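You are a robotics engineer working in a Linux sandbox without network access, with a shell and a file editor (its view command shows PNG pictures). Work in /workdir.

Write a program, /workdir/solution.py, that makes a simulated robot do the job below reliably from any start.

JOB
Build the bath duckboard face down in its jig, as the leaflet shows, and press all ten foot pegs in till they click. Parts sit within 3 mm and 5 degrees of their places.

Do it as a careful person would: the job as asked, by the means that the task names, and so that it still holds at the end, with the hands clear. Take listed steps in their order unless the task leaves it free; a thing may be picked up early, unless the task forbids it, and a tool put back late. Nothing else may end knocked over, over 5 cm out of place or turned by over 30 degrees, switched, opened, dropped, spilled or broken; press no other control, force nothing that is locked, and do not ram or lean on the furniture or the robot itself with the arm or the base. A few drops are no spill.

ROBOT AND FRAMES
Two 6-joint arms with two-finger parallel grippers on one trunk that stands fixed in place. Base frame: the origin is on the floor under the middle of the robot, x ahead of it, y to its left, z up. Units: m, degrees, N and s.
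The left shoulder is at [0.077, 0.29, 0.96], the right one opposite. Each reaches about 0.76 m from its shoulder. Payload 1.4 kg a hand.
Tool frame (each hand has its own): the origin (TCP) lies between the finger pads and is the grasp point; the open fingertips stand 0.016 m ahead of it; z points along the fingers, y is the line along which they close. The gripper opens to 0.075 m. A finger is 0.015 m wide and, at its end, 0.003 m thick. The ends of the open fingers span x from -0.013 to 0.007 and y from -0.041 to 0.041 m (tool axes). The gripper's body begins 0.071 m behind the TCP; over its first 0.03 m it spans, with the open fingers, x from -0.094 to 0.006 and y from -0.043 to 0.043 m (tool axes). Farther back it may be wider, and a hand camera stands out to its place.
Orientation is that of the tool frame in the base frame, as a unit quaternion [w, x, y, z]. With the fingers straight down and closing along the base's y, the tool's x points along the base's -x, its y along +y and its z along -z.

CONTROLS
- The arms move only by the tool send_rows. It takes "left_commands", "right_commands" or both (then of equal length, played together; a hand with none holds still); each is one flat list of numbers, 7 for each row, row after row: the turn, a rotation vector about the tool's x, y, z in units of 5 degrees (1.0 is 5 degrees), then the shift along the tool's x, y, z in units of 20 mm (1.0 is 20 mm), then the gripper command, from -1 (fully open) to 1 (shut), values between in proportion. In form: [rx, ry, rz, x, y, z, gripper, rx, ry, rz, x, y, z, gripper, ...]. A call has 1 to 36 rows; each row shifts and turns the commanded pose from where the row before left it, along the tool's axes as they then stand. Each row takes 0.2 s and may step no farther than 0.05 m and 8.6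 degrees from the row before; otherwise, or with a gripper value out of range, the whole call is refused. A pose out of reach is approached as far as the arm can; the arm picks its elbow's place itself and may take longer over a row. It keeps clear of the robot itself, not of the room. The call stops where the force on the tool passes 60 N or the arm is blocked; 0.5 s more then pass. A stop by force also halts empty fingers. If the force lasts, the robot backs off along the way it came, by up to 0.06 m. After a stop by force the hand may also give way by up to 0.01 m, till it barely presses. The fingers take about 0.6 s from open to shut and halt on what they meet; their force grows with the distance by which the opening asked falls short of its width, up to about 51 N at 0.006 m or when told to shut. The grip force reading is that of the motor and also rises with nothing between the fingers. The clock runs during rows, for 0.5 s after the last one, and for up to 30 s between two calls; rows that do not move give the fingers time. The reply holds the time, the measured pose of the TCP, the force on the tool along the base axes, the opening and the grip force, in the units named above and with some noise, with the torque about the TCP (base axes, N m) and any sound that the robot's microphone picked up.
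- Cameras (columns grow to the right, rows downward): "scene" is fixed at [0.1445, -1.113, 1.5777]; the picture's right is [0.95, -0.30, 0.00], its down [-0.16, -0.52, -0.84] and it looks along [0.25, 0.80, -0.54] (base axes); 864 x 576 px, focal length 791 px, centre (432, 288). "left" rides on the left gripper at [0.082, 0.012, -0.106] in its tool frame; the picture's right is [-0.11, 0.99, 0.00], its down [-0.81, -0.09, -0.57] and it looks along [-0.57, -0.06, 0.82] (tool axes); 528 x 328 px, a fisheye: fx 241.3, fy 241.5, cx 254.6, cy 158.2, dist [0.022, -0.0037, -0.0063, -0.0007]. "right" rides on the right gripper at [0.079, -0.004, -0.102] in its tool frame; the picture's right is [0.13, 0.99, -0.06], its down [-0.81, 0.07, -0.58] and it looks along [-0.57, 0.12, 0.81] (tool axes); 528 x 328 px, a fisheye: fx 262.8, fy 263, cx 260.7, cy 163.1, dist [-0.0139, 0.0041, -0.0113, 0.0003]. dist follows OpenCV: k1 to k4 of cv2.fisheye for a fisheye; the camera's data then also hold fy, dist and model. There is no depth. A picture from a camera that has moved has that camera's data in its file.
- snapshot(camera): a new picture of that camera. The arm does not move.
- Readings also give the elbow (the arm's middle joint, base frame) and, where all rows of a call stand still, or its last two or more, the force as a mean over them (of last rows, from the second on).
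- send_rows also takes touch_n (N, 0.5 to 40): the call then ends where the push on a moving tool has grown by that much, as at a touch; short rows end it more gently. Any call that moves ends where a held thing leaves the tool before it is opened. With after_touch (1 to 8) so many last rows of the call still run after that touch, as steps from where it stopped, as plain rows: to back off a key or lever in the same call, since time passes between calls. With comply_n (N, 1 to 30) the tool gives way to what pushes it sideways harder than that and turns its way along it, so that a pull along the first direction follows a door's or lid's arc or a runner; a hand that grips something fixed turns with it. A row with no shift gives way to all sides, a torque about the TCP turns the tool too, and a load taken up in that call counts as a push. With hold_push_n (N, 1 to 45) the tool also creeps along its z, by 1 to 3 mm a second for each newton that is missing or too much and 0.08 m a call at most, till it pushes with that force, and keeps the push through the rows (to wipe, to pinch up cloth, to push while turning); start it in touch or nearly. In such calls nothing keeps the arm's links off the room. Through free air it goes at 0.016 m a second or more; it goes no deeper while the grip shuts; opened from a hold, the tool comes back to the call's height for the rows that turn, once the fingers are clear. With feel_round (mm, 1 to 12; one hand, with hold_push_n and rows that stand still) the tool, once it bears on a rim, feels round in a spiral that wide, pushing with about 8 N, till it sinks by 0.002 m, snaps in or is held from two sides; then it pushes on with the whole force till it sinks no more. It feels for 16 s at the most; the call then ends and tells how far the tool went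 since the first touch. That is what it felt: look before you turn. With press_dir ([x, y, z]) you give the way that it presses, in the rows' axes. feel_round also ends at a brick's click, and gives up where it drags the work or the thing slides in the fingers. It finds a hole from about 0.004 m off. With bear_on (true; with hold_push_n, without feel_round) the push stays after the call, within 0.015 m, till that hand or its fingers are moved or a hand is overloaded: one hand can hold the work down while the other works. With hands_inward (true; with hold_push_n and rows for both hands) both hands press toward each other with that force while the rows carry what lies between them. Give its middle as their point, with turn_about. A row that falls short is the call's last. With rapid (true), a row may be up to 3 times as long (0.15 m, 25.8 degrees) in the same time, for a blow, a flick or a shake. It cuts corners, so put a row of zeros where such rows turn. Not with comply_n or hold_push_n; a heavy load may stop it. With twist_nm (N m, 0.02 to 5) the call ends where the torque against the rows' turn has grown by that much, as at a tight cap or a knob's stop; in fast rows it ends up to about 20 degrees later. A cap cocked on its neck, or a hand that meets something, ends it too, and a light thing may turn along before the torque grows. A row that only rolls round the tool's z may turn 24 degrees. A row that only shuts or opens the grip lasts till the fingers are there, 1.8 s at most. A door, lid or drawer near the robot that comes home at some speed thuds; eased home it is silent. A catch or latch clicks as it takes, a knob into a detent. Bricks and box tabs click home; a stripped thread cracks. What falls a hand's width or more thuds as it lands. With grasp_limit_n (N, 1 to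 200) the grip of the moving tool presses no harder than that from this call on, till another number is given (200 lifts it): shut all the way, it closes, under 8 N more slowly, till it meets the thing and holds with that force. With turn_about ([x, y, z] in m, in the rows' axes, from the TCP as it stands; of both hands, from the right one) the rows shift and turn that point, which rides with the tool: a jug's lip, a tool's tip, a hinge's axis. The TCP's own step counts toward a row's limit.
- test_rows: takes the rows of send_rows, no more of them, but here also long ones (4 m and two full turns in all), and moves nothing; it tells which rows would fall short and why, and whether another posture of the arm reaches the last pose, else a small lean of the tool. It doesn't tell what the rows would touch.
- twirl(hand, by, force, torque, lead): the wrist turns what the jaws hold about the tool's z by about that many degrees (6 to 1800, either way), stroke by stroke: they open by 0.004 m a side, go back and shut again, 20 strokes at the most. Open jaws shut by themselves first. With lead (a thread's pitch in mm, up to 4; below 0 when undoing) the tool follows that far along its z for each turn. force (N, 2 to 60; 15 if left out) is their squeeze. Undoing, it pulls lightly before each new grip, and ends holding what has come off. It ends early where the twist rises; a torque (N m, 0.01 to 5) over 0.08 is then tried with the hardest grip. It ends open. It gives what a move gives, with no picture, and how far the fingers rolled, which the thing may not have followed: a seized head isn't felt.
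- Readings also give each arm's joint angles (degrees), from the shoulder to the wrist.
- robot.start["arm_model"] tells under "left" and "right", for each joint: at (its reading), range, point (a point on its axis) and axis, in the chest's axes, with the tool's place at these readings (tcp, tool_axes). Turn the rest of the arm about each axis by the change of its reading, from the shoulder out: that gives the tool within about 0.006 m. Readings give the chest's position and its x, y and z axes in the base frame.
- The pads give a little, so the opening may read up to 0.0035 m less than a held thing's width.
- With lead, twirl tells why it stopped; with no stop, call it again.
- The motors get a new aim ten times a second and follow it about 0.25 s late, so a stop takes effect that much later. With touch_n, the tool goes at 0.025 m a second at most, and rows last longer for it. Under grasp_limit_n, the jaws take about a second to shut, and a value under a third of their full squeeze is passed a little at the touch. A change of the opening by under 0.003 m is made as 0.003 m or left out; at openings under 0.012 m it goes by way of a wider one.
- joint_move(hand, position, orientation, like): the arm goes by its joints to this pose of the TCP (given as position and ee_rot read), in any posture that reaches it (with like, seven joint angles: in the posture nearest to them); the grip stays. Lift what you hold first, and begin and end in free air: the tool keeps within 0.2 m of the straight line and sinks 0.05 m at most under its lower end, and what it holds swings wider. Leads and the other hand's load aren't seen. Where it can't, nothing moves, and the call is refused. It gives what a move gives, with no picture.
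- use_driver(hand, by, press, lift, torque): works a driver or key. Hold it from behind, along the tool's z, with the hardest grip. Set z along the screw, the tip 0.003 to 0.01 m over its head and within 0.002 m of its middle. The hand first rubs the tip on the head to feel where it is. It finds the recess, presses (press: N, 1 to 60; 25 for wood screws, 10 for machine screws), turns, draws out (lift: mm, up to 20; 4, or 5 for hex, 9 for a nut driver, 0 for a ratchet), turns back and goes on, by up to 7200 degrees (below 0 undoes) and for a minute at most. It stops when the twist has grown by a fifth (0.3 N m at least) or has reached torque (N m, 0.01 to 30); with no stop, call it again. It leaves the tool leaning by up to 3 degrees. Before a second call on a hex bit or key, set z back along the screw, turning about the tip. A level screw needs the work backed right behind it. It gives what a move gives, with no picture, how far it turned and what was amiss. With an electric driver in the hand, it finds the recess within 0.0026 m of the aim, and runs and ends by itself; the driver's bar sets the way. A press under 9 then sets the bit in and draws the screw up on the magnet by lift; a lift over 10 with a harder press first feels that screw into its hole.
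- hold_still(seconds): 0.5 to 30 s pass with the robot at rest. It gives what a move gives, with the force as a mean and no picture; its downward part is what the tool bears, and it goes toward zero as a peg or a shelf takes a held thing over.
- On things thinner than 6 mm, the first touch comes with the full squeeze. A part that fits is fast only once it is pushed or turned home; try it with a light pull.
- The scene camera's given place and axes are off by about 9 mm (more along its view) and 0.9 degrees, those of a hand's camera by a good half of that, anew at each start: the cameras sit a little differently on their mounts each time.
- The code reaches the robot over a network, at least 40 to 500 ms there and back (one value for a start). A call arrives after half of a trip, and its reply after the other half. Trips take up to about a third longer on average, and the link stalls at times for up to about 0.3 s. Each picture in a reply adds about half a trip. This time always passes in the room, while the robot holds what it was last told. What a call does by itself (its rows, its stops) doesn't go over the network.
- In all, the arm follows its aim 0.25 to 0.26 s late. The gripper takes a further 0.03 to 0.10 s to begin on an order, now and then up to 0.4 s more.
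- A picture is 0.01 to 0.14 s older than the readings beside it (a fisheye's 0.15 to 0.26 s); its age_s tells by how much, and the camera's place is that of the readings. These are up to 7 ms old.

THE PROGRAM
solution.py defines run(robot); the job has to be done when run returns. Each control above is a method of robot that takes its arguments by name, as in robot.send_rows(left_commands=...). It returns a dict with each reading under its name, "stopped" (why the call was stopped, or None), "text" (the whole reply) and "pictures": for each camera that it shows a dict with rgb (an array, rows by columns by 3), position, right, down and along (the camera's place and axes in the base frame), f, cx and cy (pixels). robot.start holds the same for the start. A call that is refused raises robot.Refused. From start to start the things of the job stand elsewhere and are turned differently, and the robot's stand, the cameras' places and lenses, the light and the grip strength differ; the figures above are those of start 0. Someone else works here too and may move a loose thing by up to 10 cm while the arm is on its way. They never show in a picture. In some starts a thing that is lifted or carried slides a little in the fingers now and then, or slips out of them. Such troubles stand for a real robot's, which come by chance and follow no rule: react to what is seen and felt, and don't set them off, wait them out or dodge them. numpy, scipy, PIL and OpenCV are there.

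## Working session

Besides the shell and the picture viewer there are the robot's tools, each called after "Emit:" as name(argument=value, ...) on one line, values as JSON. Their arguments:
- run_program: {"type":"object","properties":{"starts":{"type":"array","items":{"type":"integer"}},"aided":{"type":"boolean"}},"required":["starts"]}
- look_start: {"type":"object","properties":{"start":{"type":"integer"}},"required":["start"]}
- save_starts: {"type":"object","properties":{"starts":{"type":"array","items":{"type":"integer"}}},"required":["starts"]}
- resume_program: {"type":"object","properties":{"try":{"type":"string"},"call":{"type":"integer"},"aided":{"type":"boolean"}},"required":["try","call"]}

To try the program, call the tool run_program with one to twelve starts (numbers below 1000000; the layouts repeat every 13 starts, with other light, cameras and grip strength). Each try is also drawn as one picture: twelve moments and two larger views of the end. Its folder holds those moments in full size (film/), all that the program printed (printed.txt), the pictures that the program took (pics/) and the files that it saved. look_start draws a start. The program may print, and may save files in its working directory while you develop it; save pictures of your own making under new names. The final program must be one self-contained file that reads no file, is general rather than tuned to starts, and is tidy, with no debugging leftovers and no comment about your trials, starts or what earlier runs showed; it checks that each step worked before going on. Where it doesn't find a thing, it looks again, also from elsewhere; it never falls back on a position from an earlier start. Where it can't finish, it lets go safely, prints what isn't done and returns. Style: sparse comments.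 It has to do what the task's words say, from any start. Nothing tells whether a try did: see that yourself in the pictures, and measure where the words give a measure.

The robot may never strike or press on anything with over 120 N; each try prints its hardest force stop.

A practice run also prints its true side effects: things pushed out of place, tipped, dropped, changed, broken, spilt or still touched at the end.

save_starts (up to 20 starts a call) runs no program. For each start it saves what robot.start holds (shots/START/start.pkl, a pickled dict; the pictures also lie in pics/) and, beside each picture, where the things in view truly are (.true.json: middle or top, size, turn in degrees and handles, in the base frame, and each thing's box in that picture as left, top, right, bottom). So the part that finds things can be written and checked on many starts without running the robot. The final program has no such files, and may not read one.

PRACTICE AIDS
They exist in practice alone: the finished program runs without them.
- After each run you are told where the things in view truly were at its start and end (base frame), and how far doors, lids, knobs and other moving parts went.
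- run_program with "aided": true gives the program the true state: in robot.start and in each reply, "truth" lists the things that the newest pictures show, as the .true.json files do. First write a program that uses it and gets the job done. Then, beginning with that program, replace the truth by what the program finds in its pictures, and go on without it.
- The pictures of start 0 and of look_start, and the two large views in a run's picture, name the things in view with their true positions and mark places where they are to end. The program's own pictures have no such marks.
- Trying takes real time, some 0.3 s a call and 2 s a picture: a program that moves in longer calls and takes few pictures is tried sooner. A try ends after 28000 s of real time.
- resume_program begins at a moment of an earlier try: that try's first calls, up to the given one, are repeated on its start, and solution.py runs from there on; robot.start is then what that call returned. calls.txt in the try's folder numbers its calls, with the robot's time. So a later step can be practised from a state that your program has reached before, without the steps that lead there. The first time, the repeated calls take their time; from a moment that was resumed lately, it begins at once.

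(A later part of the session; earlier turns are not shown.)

```bash
cd /workdir && for d in runs/035_*; do echo "$d $(stat -c %y $d/notes.txt 2>/dev/null | cut -c12-19) $(tail -1 $d/notes.txt 2>/dev/null | cut -c1-90)"; done; uptime; ps aux --sort=-rss | head -5 | cut -c1-150; python sm.py 035 $(ls -d runs/035_*/notes.txt | sed 's/.*start//; s/\/.*//') | cut -c1-1500
```

```text
runs/035_start100 23:04:22 c325 t896 p103 push 15 [-4.4 2.7 -2.3] [-0.25 -0.48 12.9]  0
runs/035_start102 23:04:25 c298 t1034 p87 laid [0.32 1.2 0.95] [290.4 -79.2 741.9] [0.26 -0.97 0.00]
runs/035_start103 23:04:23 c320 t894 p102 HOP U [399.4 -243.6 772.1] right tilt 20.00 lean 0.00 open 32.00 7
runs/035_start104 23:04:19 c330 t968 p102 try [-2.0 -0.50] [1.0 0.27] above [-4.0 -1.0 6.4] landed [-1.9 -0.47 -1.4]
runs/035_start105 23:04:11 c304 t908 p82 deeper [-3.9 0.61 -3.4]
runs/035_start106 23:04:24 c320 t1092 p86 push 19 [-2.6 0.67 -0.87] [-1.2 -0.69 18.2]  0
runs/035_start107 23:04:26 c294 t864 p82 try [-2.0 0.00] [1.0 0.37] above [-4.2 -1.4 6.1] landed [-3.4 -0.74 -3.6]
runs/035_start108 23:04:22 c345 t1143 p91 put 0.00 tilt 48.12 lean 0.00 q [-6.7 32.7 117.9 -21.4 -2.9 0.51]
runs/035_start109 23:04:26 c330 t1076 p93 at grasp [-0.13 0.06 -0.01 -3.1 0.63 -4.7] dz 5.68
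runs/035_start110 23:04:27 c290 t968 p83 hold [3.2 0.00 10.8] 112.42
runs/035_start111 23:04:26 c321 t935 p109 put 0.00 tilt 22.31 lean 0.00 q [42.3 49.7 73.3 33.8 -0.61 -0.49]
runs/035_start112 23:04:27 c322 t942 p92 push 15 [-3.6 -1.2 -4.5] [1.6 0.55 9.8]  1
 23:04:57 up  9:09,  0 users,  load average: 1.12, 1.69, 1.29
USER       PID %CPU %MEM    VSZ   RSS TTY      STAT START   TIME COMMAND
root         1  0.3  0.3  66044 13968 ?        S<Ll 13:55   2:01 /process_api --firecracker-init --addr 0.0.0.0:2024 --max-ws-buffer-size 32768 --bloc
agent      451  0.0  0.1   6196  5172 ?        Ss   13:55   0:00 bash /dev/fd/3
agent     8607  0.0  0.1   7112  4236 ?        R    23:04   0:00 ps aux --sort=-rss
== 100 MOVED  | c51 s0l 2 m6 z-0.4 | c73 s1l 1 m3 z-0.8 | c89 s2l 0 m2 z-0.2 | c103 s3l 0 m4 z-0.4 | c123 s4l 0 m2 z-0.5 | c140 b1r 0 | c154 b1l 2 m20 z0.0 | c206 b0r 3 m2 z0.3 | c236 p88 Ur t30 l0 o32>0 w15 x2 snap27 z-0.1 | c261 p91 Ur t35 l0 o32>1 w15 x1 snap19 z-0.4 | c278 p94 Ur t35 l0 o32>2 w15 x1 snap19 z-0.6 | c295 p97 Ur t35 l0 o32>3 w15 x1 snap19 z-0.1 | c312 p100 Ur t40 l0 o32>4 w15 x1
== 102 MOVED  | c51 s4l 2 m3 z0.2 | c67 s3l 0 m3 z-0.4 | c85 s2l 0 m2 z-0.2 | c99 s1l 0 m2 z-0.3 | c113 s0l 0 m3 z-0.8 | c131 b1l 0 m2 z0.2 | c147 b0l 1 m2 z0.3 | c181 p68 Ur t15 l0 o32>9 w14 x1 snap15 z-1.2 | c197 p71 Ur t30 l0 o32>7 w14 x1 snap19 z-1.7 | c214 p74 Ur t25 l0 o32>8 w14 x1 snap19 z-1.4 | c231 p77 Ul t35 l0 o32>0 w14 x1 snap19 z0.4 | c250 p80 Ur t35 l0 o32>6 w14 x1 snap15 z-0.2 | c268 p83 Ul t40 l0 o32>4 w13 x1 snap15 z0.6 | c287 p86 Lr t25 l8 o32>lay-by w14
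== 103 MOVED  | c51 s0l 0 | c63 s0r 3 m5 z-0.5 | c86 s1l 5 m2 z0.8 | c101 s2l 2 m4 z-0.3 | c119 s3l 1 m2 z-0.2 | c133 s4l 1 m2 z0.1 | c149 b1l 2 m18 z4.3 | c196 b1l 0 m3 z-0.2 | c212 b0r 0 m4 z0.2 | c248 p92 Ur t30 l0 o32>9 w14 x1 snap15 z-0.0 | c264 p95 Ur t15 l0 o32>5 w14 x8 snap19 z0.4 | c304 p99 Ur t25 l0 o32>8 w14 x1 snap15 z-0.3 | c320 p102 Ur t20 l0 o32>7
== 104 MOVED  | c51 s4l 7 m3 z-0.1 | c71 s3l 3 m3 z-0.5 | c91 s2l 1 m3 z-0.2 | c109 s1l 0 m2 z-0.6 | c123 s0l 0 m2 z-0.2 | c139 b1r 1 m16 z0.1 | c186 b0r 3 m3 z-0.1 | c224 p85 Ur t40 l0 o32>3 w15 x1 snap15 z-0.3 | c241 p88 Ur t35 l0 o32>2 w15 x1 snap15 z-0.0 | c257 p91 Ur t25 l0 o32>1 w15 x2 snap22 z0.6 | c278 p94 Lr t30 l-8 o26>lay-by w9 | c291 p96 Lr t-35 l0 o32>4 w15 x2 snap15 z1.5 | c310 p99 Ur t20 l0 o32>0 w15
== 105 MOVED  | c49 s0l 0 | c61 s0r 1 m3 z-0.9 | c79 s1l 2 m2 z-0.9 | c95 s2l 2 m4 z-0.1 | c113 s3l 1 m3 z-0.3 | c129 s4l 1 m2 z-0.5 | c145 b1r 6 m2 z0.0 | c162 b0r 0 m2 z-0.4 | c184 p63 Ur t35 l0 o32>1 w14 x5 snap19 z-0.4 | c215 p67 Ur t35 l0 o32>0 w14 x1 snap19 z-0.5 | c232 p70 Ur t20 l0 o32>7 w14 x1 snap19 z-1.1 | c249 p73 Ur t20 l0 o32>6 w14 x1 snap19 z-1.7 | c266 p76 Ur t20 l0 o32>5 w14 x2 snap22 z-1.5 | c288 p79 Ur t25 l0 o32>8 w14
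== 106 MOVED  | c48 s0r 4 m2 z-0.6 | c63 s1l 0 | c76 s1r 2 m4 z-0.6 | c99 s2l 0 | c112 s2r 0 m2 z-0.1 | c130 s3l 3 m2 z0.2 | c145 s4l 1 m2 z0.6 | c161 b1r 1 m2 z0.1 | c179 b0r 0 m2 z-0.1 | c207 p67 Lr t15 l0 o32>lay-by FAILED the peg is not where it was 32.00 
 c216 p70 Lr t20 l0 o32>lay-by w15 | c231 p72 Ll t-35 l0 o32>3 w14 x3 snap19 z0.1 | c255 p75 Lr t20 l0 o32>lay-by w14 | c271 p77 Ur t20 l0 o32>6 w15 x1 snap19 z1.9 | c289 p80 Ur t20 l0 o32>5 w14 x1 snap19 z-0.1 | c306 p83 Ur t20 l0 o32>7 w14 x1
== 107 MOVED  | c51 s4l 6 m3 z1.6 | c68 s3l 3 m3 z-0.5 | c85 s2l 1 m3 z-1.0 | c101 s1l 0 m2 z-1.4 | c115 s0l 0 m2 z-0.3 | c131 b1r 1 m2 z0.1 | c148 b0r 2 m4 z0.4 | c178 p64 Ur t40 l0 o32>0 w15 x1 snap15 z0.2 | c195 p67 Ur t35 l0 o32>1 w15 x3 snap22 z1.1 | c219 p70 Ur t25 l0 o32>2 w15 x1 snap19 z-0.0 | c236 p73 Ur t20 l0 o32>3 w15 x2 snap15 z1.1 | c255 p76 Ur t20 l0 o32>4 w15 x2 snap15 z1.4 | c274 p79 Ur t30 l0 o32>5 w15
== 108 MOVED  | c51 s4l 0 m3 z-0.3 | c67 s3l 0 m2 z-0.5 | c81 s2l 0 m2 z-0.0 | c95 s1l 0 m2 z0.1 | c111 s0l 0 m4 z-0.1 | c131 b1l 1 m2 z0.2 | c146 b0l 1 m2 z-0.1 | c183 p67 Ur t25 l0 o32>9 w14 x1 snap15 z-0.9 | c202 p70 Ul t25 l0 o32>3 w14 x1 snap19 z0.1 | c221 p73 Ur t30 l0 o32>8 w14 x2 snap15 z-1.3 | c243 p76 Ur t35 l0 o32>7 w14 x1 snap15 z-0.1 | c259 p79 Ul t35 l0 o32>4 w14 x1 snap15 z0.0 | c278 p82 Lr t20 l0 o32>lay-by w14 | c299 p85 Ll t-30 l0 o32>6 w14 x2 snap15 z-0.1 | c320 p88 Lr t40 l0 o32>lay-by w14 | c338 p90 Ll t-30 l0 o32>0 w14
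== 109 MOVED  | c52 s4l 0 m3 z-0.3 | c68 s3l 0 m2 z0.0 | c82 s2l 0 m2 z0.3 | c96 s1l 0 m3 z0.1 | c112 s0l 0 m2 z-0.2 | c128 b1l 0 m2 z0.2 | c142 b0l 4 m8 z0.4 | c185 p69 Ul t20 l0 o32>6 w14 x1 snap15 z-1.1 | c203 p72 Ur t30 l0 o32>9 w14 x1 snap15 z-0.9 | c221 p75 Ul t25 l0 o32>5 w14 x1 snap15 z-1.5 | c239 p78 Ul t30 l0 o32>3 w14 x1 snap19 z-0.5 | c256 p81 Ur t40 l0 o32>8 w14 x1 snap19 z-0.5 | c276 p84 Ul t30 l0 o32>4 w14 x1 snap15 z-0.6 | c294 p87 Lr t40 l0 o32>lay-by w14 | c310 p89 Lr t-30 l0 o32>0 w14 x1 snap15 z1.3 | c326 p92 Lr t35 l8 o32>lay-by
== 110 MOVED  | c49 s4l 2 m2 z-0.5 | c64 s3l 1 m3 z-0.7 | c80 s2l 0 m3 z-0.5 | c96 s1l 0 m2 z-0.4 | c110 s0l 0 m2 z-0.4 | c126 b1r 1 m2 z0.2 | c145 b0l 1 m2 z0.1 | c177 p64 Ur t20 l0 o32>1 w14 x2 snap19 z-1.5 | c198 p67 Ur t20 l0 o32>0 w14 x1 snap15 z-0.7 | c214 p70 Ul t30 l0 o32>6 w14 x1 snap15 z-0.4 | c232 p73 Ur t30 l0 o32>2 w14 x1 snap15 z0.4 | c249 p76 Ur t35 l0 o32>5 w14 x2 snap19 z-1.2 | c269 p79 Ur t35 l0 o32>3 w14 x1 snap15 z-0.2 | c285 p82 Lr t20 l0 o32>lay-by w14
== 111 MOVED  | c50 s0l 4 m4 z0.0 | c68 s1l 2 m3 z0.2 | c84 s2l 0 m3 z-0.8 | c100 s3l 0 m2 z-0.4 | c114 s4l 0 m2 z-0.4 | c130 b1l 0 m4 z0.2 | c149 b0r 1 m20 z4.1 | c201 b0l 0 m3 z1.5 | c219 b0l 0 m4 z-0.2 | c253 p98 Ul t35 l0 o32>0 w15 x2 snap15 z-1.2 | c275 p101 Ul t40 l0 o32>9 w15 x2 snap15 z-1.0 | c295 p104 Ur t35 l0 o32>1 w15 x1 snap15 z0.7 | c313 p107 Ur t20 l0 o32>4 w15
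== 112 MOVED  | c52 s4l 0 m2 z-0.6 | c67 s3l 0 m2 z-0.6 | c81 s2l 0 m2 z-0.7 | c95 s1l 0 m2 z-0.8 | c109 s0l 0 m2 z-0.1 | c125 b1l 0 m2 z0.4 | c141 b0l 0 FAILED it is not where it was 40.90 
 c148 p52 b0l 1.60 m14 z-1.0 | c204 p76 Ul t20 l0 o32>1 w14 x2 snap19 z-3.1 | c227 p79 Ul t25 l0 o32>9 w14 x1 snap19 z-2.3 | c244 p82 Ur t30 l0 o32>3 w14 x7 snap19 z-3.2 | c288 p86 Ul t30 l0 o32>5 w14 x1 snap19 z-1.4 | c308 p89 Ul t35 l0 o32>6 w14 x1
```

```bash
cd /workdir && wc -l src/*.py && cat build.sh
```

```text
   128 src/arm.py
   101 src/belief.py
    55 src/cam.py
    70 src/debug.py
   191 src/find.py
    85 src/fit.py
   227 src/job.py
   128 src/kin.py
    22 src/main.py
    61 src/old_fit.py
    80 src/old_pegs.py
   388 src/old_top.py
   350 src/pegs.py
    90 src/plan.py
   152 src/shapes.py
   281 src/world.py
    12 src/x1.py
    38 src/x10.py
    12 src/x11.py
    31 src/x12.py
    29 src/x13.py
    32 src/x14.py
    46 src/x15.py
    20 src/x16.py
    81 src/x17.py
    81 src/x18.py
    47 src/x19.py
    31 src/x2.py
    21 src/x3.py
    21 src/x4.py
    18 src/x5.py
    16 src/x6.py
    21 src/x7.py
    49 src/x8.py
    15 src/x9.py
    47 src/x_probe.py
  3077 total
#!/bin/bash
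# build.sh [extra]: development build (with notes); see final.sh for the clean one
cd /workdir; cat src/{kin,cam,shapes,fit,find,belief,arm,plan,world,job,pegs}.py $1 src/debug.py > solution.py; python -c "import ast;ast.parse(open('solution.py').read())"
```

```bash
cd /workdir && cat src/job.py
```

```text
Carry = collections.namedtuple("Carry", "cost grasp rest arm bar")
SLIPPED = [4, 10, 2, 6, 1, 4]
LEAD = np.array([0.03, 0.03, 0.03, 0.005, 0.005, 0.005])


def cost_of(plan):
    return plan[0]


class Builder(Bench):
    """Lays the slats and battens."""

    def __init__(self, robot):
        super().__init__(robot)
        self.berths = []

    def seats(self, kind):
        s = self.scale
        if kind == "slat":
            return [self.jig.T @ shift(s * np.array([0, k * PITCH, SLAT[2]])) for k in range(-2, 3)]
        top = SLAT[2] + BATTEN[2] - NOTCH
        return [self.jig.T @ pose(about(2, np.pi / 2), s * np.array([k * SPAN, 0, top])) for k in (-1, 1)]

    def seated(self, kind):
        """The bar that lies in each seat, or None."""
        def sits(bar, seat):
            T = inv(seat) @ bar.T
            return not bar.face and norm(T[:2, 3]) < 0.003 and T[2, 3] + 0.1 * abs(T[2, 0]) < 0.0026 and abs(T[1, 0]) < 0.03
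        return [next((bar for bar in self.all_of(kind) if sits(bar, seat)), None) for seat in self.seats(kind)]

    def loose(self, kind):
        return [bar for bar in self.all_of(kind) if bar not in self.seated(kind)]

    def note_bars(self, view):
        for kind, span in (("batten", 4 * PITCH), ("slat", 2 * SPAN)):
            shape = bar_shape(self.scale, kind)
            for height in (0.013,) if view.dist is None else (0.013, 0.035):
                for found in find_bars(view, shape, span * self.scale, self.level + height):
                    bar = Thing(kind, shape, found.T)
                    if view.dist is None and self.in_jig(bar):
                        bar.T[:3, 3] = view.on_level(bar.place, self.seats(kind)[0][2, 3] + 0.006)
                    known = any(norm((other.place - bar.place)[:2]) < 0.05 and abs((inv(other.T) @ bar.T)[1, 3]) < 0.016
                                and abs(other.T[:3, 0] @ bar.T[:3, 0]) > 0.98 for other in self.all_of("slat", "batten"))
                    if found.support > 0.75 and not known and bar.place[0] < 0.72:
                        note("found", kind, bar.place * 1000, yaw_of(bar.T) / DEG, found.support)
                        self.things.append(bar)

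    def note_block(self, view):
        found = find_block(view.without(self.jig.lumps()), self.level, self.scale)
        note("block", found.support, found.count, found.T[:3, 3] * 1000, yaw_of(found.T) / DEG)
        if found.support > 0.7 and found.count > 32:
            T = pose(about(2, wrap(yaw_of(found.T), np.pi)), view.on_level(found.T[:3, 3], self.level + BLOCK[2] * self.scale))
            self.forget(self.all_of("block"))
            self.things.append(Thing("block", drilled_shape(self.scale, BLOCK, []), T))

    def survey(self, kind):
        """Finds the loose bars anew, till one of this kind is among them."""
        self.forget(self.loose("slat") + self.loose("batten"))
        for number, view in enumerate(self.views()):
            if not self.all_of("block"):
                self.note_block(view)
            self.note_bars(view)
            if len(self.all_of(kind)) >= len(self.seats(kind)) or (number and self.loose(kind)):
                return
        raise Failure(f"no {kind} was found")

    def plan_carry(self, arm, bar, start, seat, rolls):
        """The best way from a pose to a seat: its cost, the tool in the bar's frame and the bar in the seat's."""
        _, half, height = bar.shape.boxes[0, 3:] * [1, 1, 2]
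        flip, tilt, along, end, roll = choices([0, np.pi], np.arange(-25, 46, 5) * DEG, np.arange(-0.08, 0.081, 0.01),
                                               [0, np.pi], np.array(rolls) * DEG)
        grasps = tips_at(tool_axes(flip, tilt), np.outer(along, [1, 0, 0]), -0.011, 0)
        rests = pose(about(2, end), np.zeros(3)) @ pose(about(0, roll), np.c_[
            0 * roll, -0.7 * height * np.sin(roll), half * np.abs(np.sin(roll)) + height * (np.cos(roll) - 1)])
        takes, puts = start @ grasps, seat @ rests @ grasps
        costs = strain(arm, takes) + strain(arm, puts) + (along / 0.04) ** 2 + (tilt / (30 * DEG)) ** 2 + np.abs(roll) / (4 * DEG)
        best, cost = cheapest(costs, lambda some: crowding(self.gap(takes[some], 2 * half + 0.006, [bar], self.level - MAT - 0.002))
                              + crowding(self.gap(puts[some], 2 * half + 0.003, [bar], self.level - MAT - 0.002)))
        return (np.inf, None, None) if best is None else (cost, grasps[best], rests[best])

    def best_carry(self, bar, start, seat, rolls=range(-24, 25, 4)):
        return min((Carry(*self.plan_carry(arm, bar, start, seat, rolls), arm, bar) for arm in self.arms), key=cost_of)

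    def lay_bys(self, bar, spots):
        """The bar's poses at those spots that are free."""
        balls = np.c_[np.linspace(-0.12, 0.12, 13), np.zeros((13, 2)), np.full(13, 0.035)]
        others = [thing for thing in self.things if thing is not bar]
        return [shift(2 * bar.shape.boxes[0, 5] * UP) @ T for T in spots if clearance(T, balls, others, 0) > 0]

    def approach(self, arm, bar, grasp):
        """Stops above a bar and makes sure of its place."""
        width = 2 * bar.shape.boxes[0, 4]
        arm.opening = max(np.arange(0.018, 0.005, -0.002) + width,
                          key=lambda opening: min(self.gap(bar.T @ grasp, opening, [bar], 0), (opening - width) / 2))
        self.travel(arm, shift(0.033 * UP) @ bar.T @ grasp)
        for _ in range(3):
            if not self.refit(self.look(arm), bar, [3, 1.5, 2, 5, 5, 4]):
                raise Failure("it is not where it was")
            if norm((bar.T @ grasp - arm.T)[:2, 3]) < 0.004 and norm(six(inv(arm.T) @ bar.T @ grasp)[:3]) < 3 * DEG:
                return
            arm.settle(shift(0.025 * UP) @ bar.T @ grasp)

    def take_bar(self, arm, bar, grasp):
        width = 2 * bar.shape.boxes[0, 4]
        arm.glide(shift(0.016 * UP) @ bar.T @ grasp, bar.T @ grasp)
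        note("at grasp", six(inv(bar.T @ grasp) @ arm.T) * U6, "open", arm.opening * 1000)
        arm.grip(0)
        note("closed", arm.width * 1000, width * 1000)
        if not -0.005 < arm.width - width < 0.003:
            raise Failure("the fingers did not close on it")
        arm.held, arm.hold = bar, inv(arm.T) @ bar.T
        arm.rise(0.035)

    def set_down(self, arm, T):
        self.travel(arm, shift(0.035 * UP) @ T @ inv(arm.hold))
        arm.glide(shift(-0.002 * UP) @ T @ inv(arm.hold))
        arm.held.T, arm.held = T, None
        arm.grip(arm.width + 0.008)
        arm.glide(arm.T @ shift(-0.025 * UP), fade=False)
        self.let_go(arm, 0)

    def seat_bar(self, arm, bar, index, rest):
        def goal(height):
            return shift(height * UP) @ self.seats(bar.kind)[index] @ rest

        def miss():
            self.belief.loosen_jig(0.0003)
            self.see_held(arm, [0.3, 1, 0.3, 1, 0.5, 1], SLIPPED)
            note("miss", six(inv(goal(0)) @ bar.T) * U6)
            return six(inv(goal(0)) @ bar.T)

        for _ in self.till_jig_shows():
            self.travel(arm, goal(0.03) @ inv(arm.hold))
            self.see_held(arm, [1.5, 3, 1.5, 2, 2, 2], SLIPPED)
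        for _ in range(3):
            for _ in range(3):
                arm.settle(goal(0.011) @ inv(arm.hold))
                error = miss()
                if norm((bar.T - goal(0))[:2, 3]) + 0.1 * abs(error[2]) < 0.002:
                    break
            lead = np.zeros(6)
            for number in range(5):
                arm.glide(goal(-0.005) @ nudge(lead) @ inv(arm.hold), pace=0.002, push=1.0 * (number > 0))
                error = miss()
                if (bar.T - goal(0))[2, 3] + 0.1 * abs(error[1]) < 0.002:
                    break
                lead = np.clip(0.6 * lead - 1.3 * error * [0, 0, 1, 1, 1, 0], -LEAD, LEAD)
            else:
                continue
            break
        self.let_go(arm)
        view, left = self.look(arm), bar.T
        bar.T = self.seats(bar.kind)[index] @ pose(about(2, yaw_of(rest)), np.zeros(3))
        if not self.refit(view, bar, [1.5, 1, 1, 2, 2, 2]):
            bar.T = left
            raise Failure("it does not lie in its seat")
        note("LEFT", six(inv(self.seats(bar.kind)[index]) @ bar.T @ pose(about(2, yaw_of(rest)), np.zeros(3))) * U6)

    def recover(self, arm):
        """Puts down what the hand still holds, and draws the hand back."""
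        with contextlib.suppress(Failure):
            if arm.held and arm.width > 0.003:
                low = np.concatenate(Thing("load", arm.held.shape, arm.T @ arm.hold).lumps())[:, 2].min()
                arm.goal = arm.q
                arm.glide(shift(min(self.level - low, 0) * UP) @ arm.T, fade=False)
        with contextlib.suppress(Failure):
            self.let_go(arm, 0.012)

    def next_carry(self, kind):
        """The carry to do next, and its seat's number or else the pose of a lay-by."""
        seats, bars = self.seats(kind), self.loose(kind)
        empty = [k for k, bar in enumerate(self.seated(kind)) if not bar]
        index = max(empty, key=lambda k: seats[k][0, 3])
        astray = [bar for bar in bars if self.in_jig(bar)]
        if astray:
            bars = [max(astray, key=lambda bar: bar.place[2])]
            index = min(empty, key=lambda k: norm(seats[k][:3, 3] - bars[0].place))
        options = [(self.best_carry(bar, bar.T, seats[index]), 0, index) for bar in bars]
        if min(carry.cost for carry, _, _ in options) > 4:
            between = [pose(about(2, yaw * DEG), [x, y, self.level - MAT])
                       for x, y, yaw in itertools.product((0.33, 0.28), (0.0, 0.1, -0.1), (90, 70, 110))]
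            options += [(self.best_carry(bar, bar.T, T, [0]), 3 + self.best_carry(bar, T, seats[index]).cost, T)
                        for bar in bars for T in self.lay_bys(bar, between)[:3]]
        carry, onward, goal = min(options, key=lambda option: option[0].cost + option[1])
        note("plan", kind, index, carry.arm.side, carry.cost, onward, *([] if carry.grasp is None else ["tilt", -np.arcsin(carry.grasp[2, 0]) / DEG, "along", carry.grasp[0, 3], "roll", np.arccos(carry.rest[2, 2]) / DEG]))
        if not np.isfinite(carry.cost + onward):
            raise Failure(f"no {kind} is within reach")
        return carry, goal

    def move_bar(self, carry, goal):
        _, grasp, rest, arm, bar = carry
        try:
            self.approach(arm, bar, grasp)
            if bar in self.seated(bar.kind):
                return
            self.take_bar(arm, bar, grasp)
            if isinstance(goal, int):
                self.seat_bar(arm, bar, goal, rest)
            else:
                self.set_down(arm, goal @ rest)
        except Failure as trouble:
            note("FAILED", trouble, arm.width * 1000)
            self.recover(arm)
            raise

    def all_seated(self, kind):
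        """Looks over the whole jig to make sure that every seat is still filled."""
        view = self.look_at(min(self.arms, key=lambda arm: norm(arm.T[:3, 3] - self.jig.place)), self.jig.place, 0.22)
        self.forget([bar for bar in self.seated(kind) if not self.refit(view, bar, [0.3, 0.2, 0.5, 1.5, 1.5, 0.3], 0.5)])
        return all(self.seated(kind))

    def lay_all(self, kind):
        for _ in range(10 + 3 * len(self.seats(kind))):
            self.seek_jig()
            if not all(self.seated(kind)) and not self.loose(kind):
                self.survey(kind)
            try:
                if not all(self.seated(kind)):
                    self.move_bar(*self.next_carry(kind))
                elif self.all_seated(kind):
                    checkpoint(self, kind)
                    return
            except Failure:
                self.forget(self.loose(kind))
        raise Failure(f"not every {kind} is seated")
```

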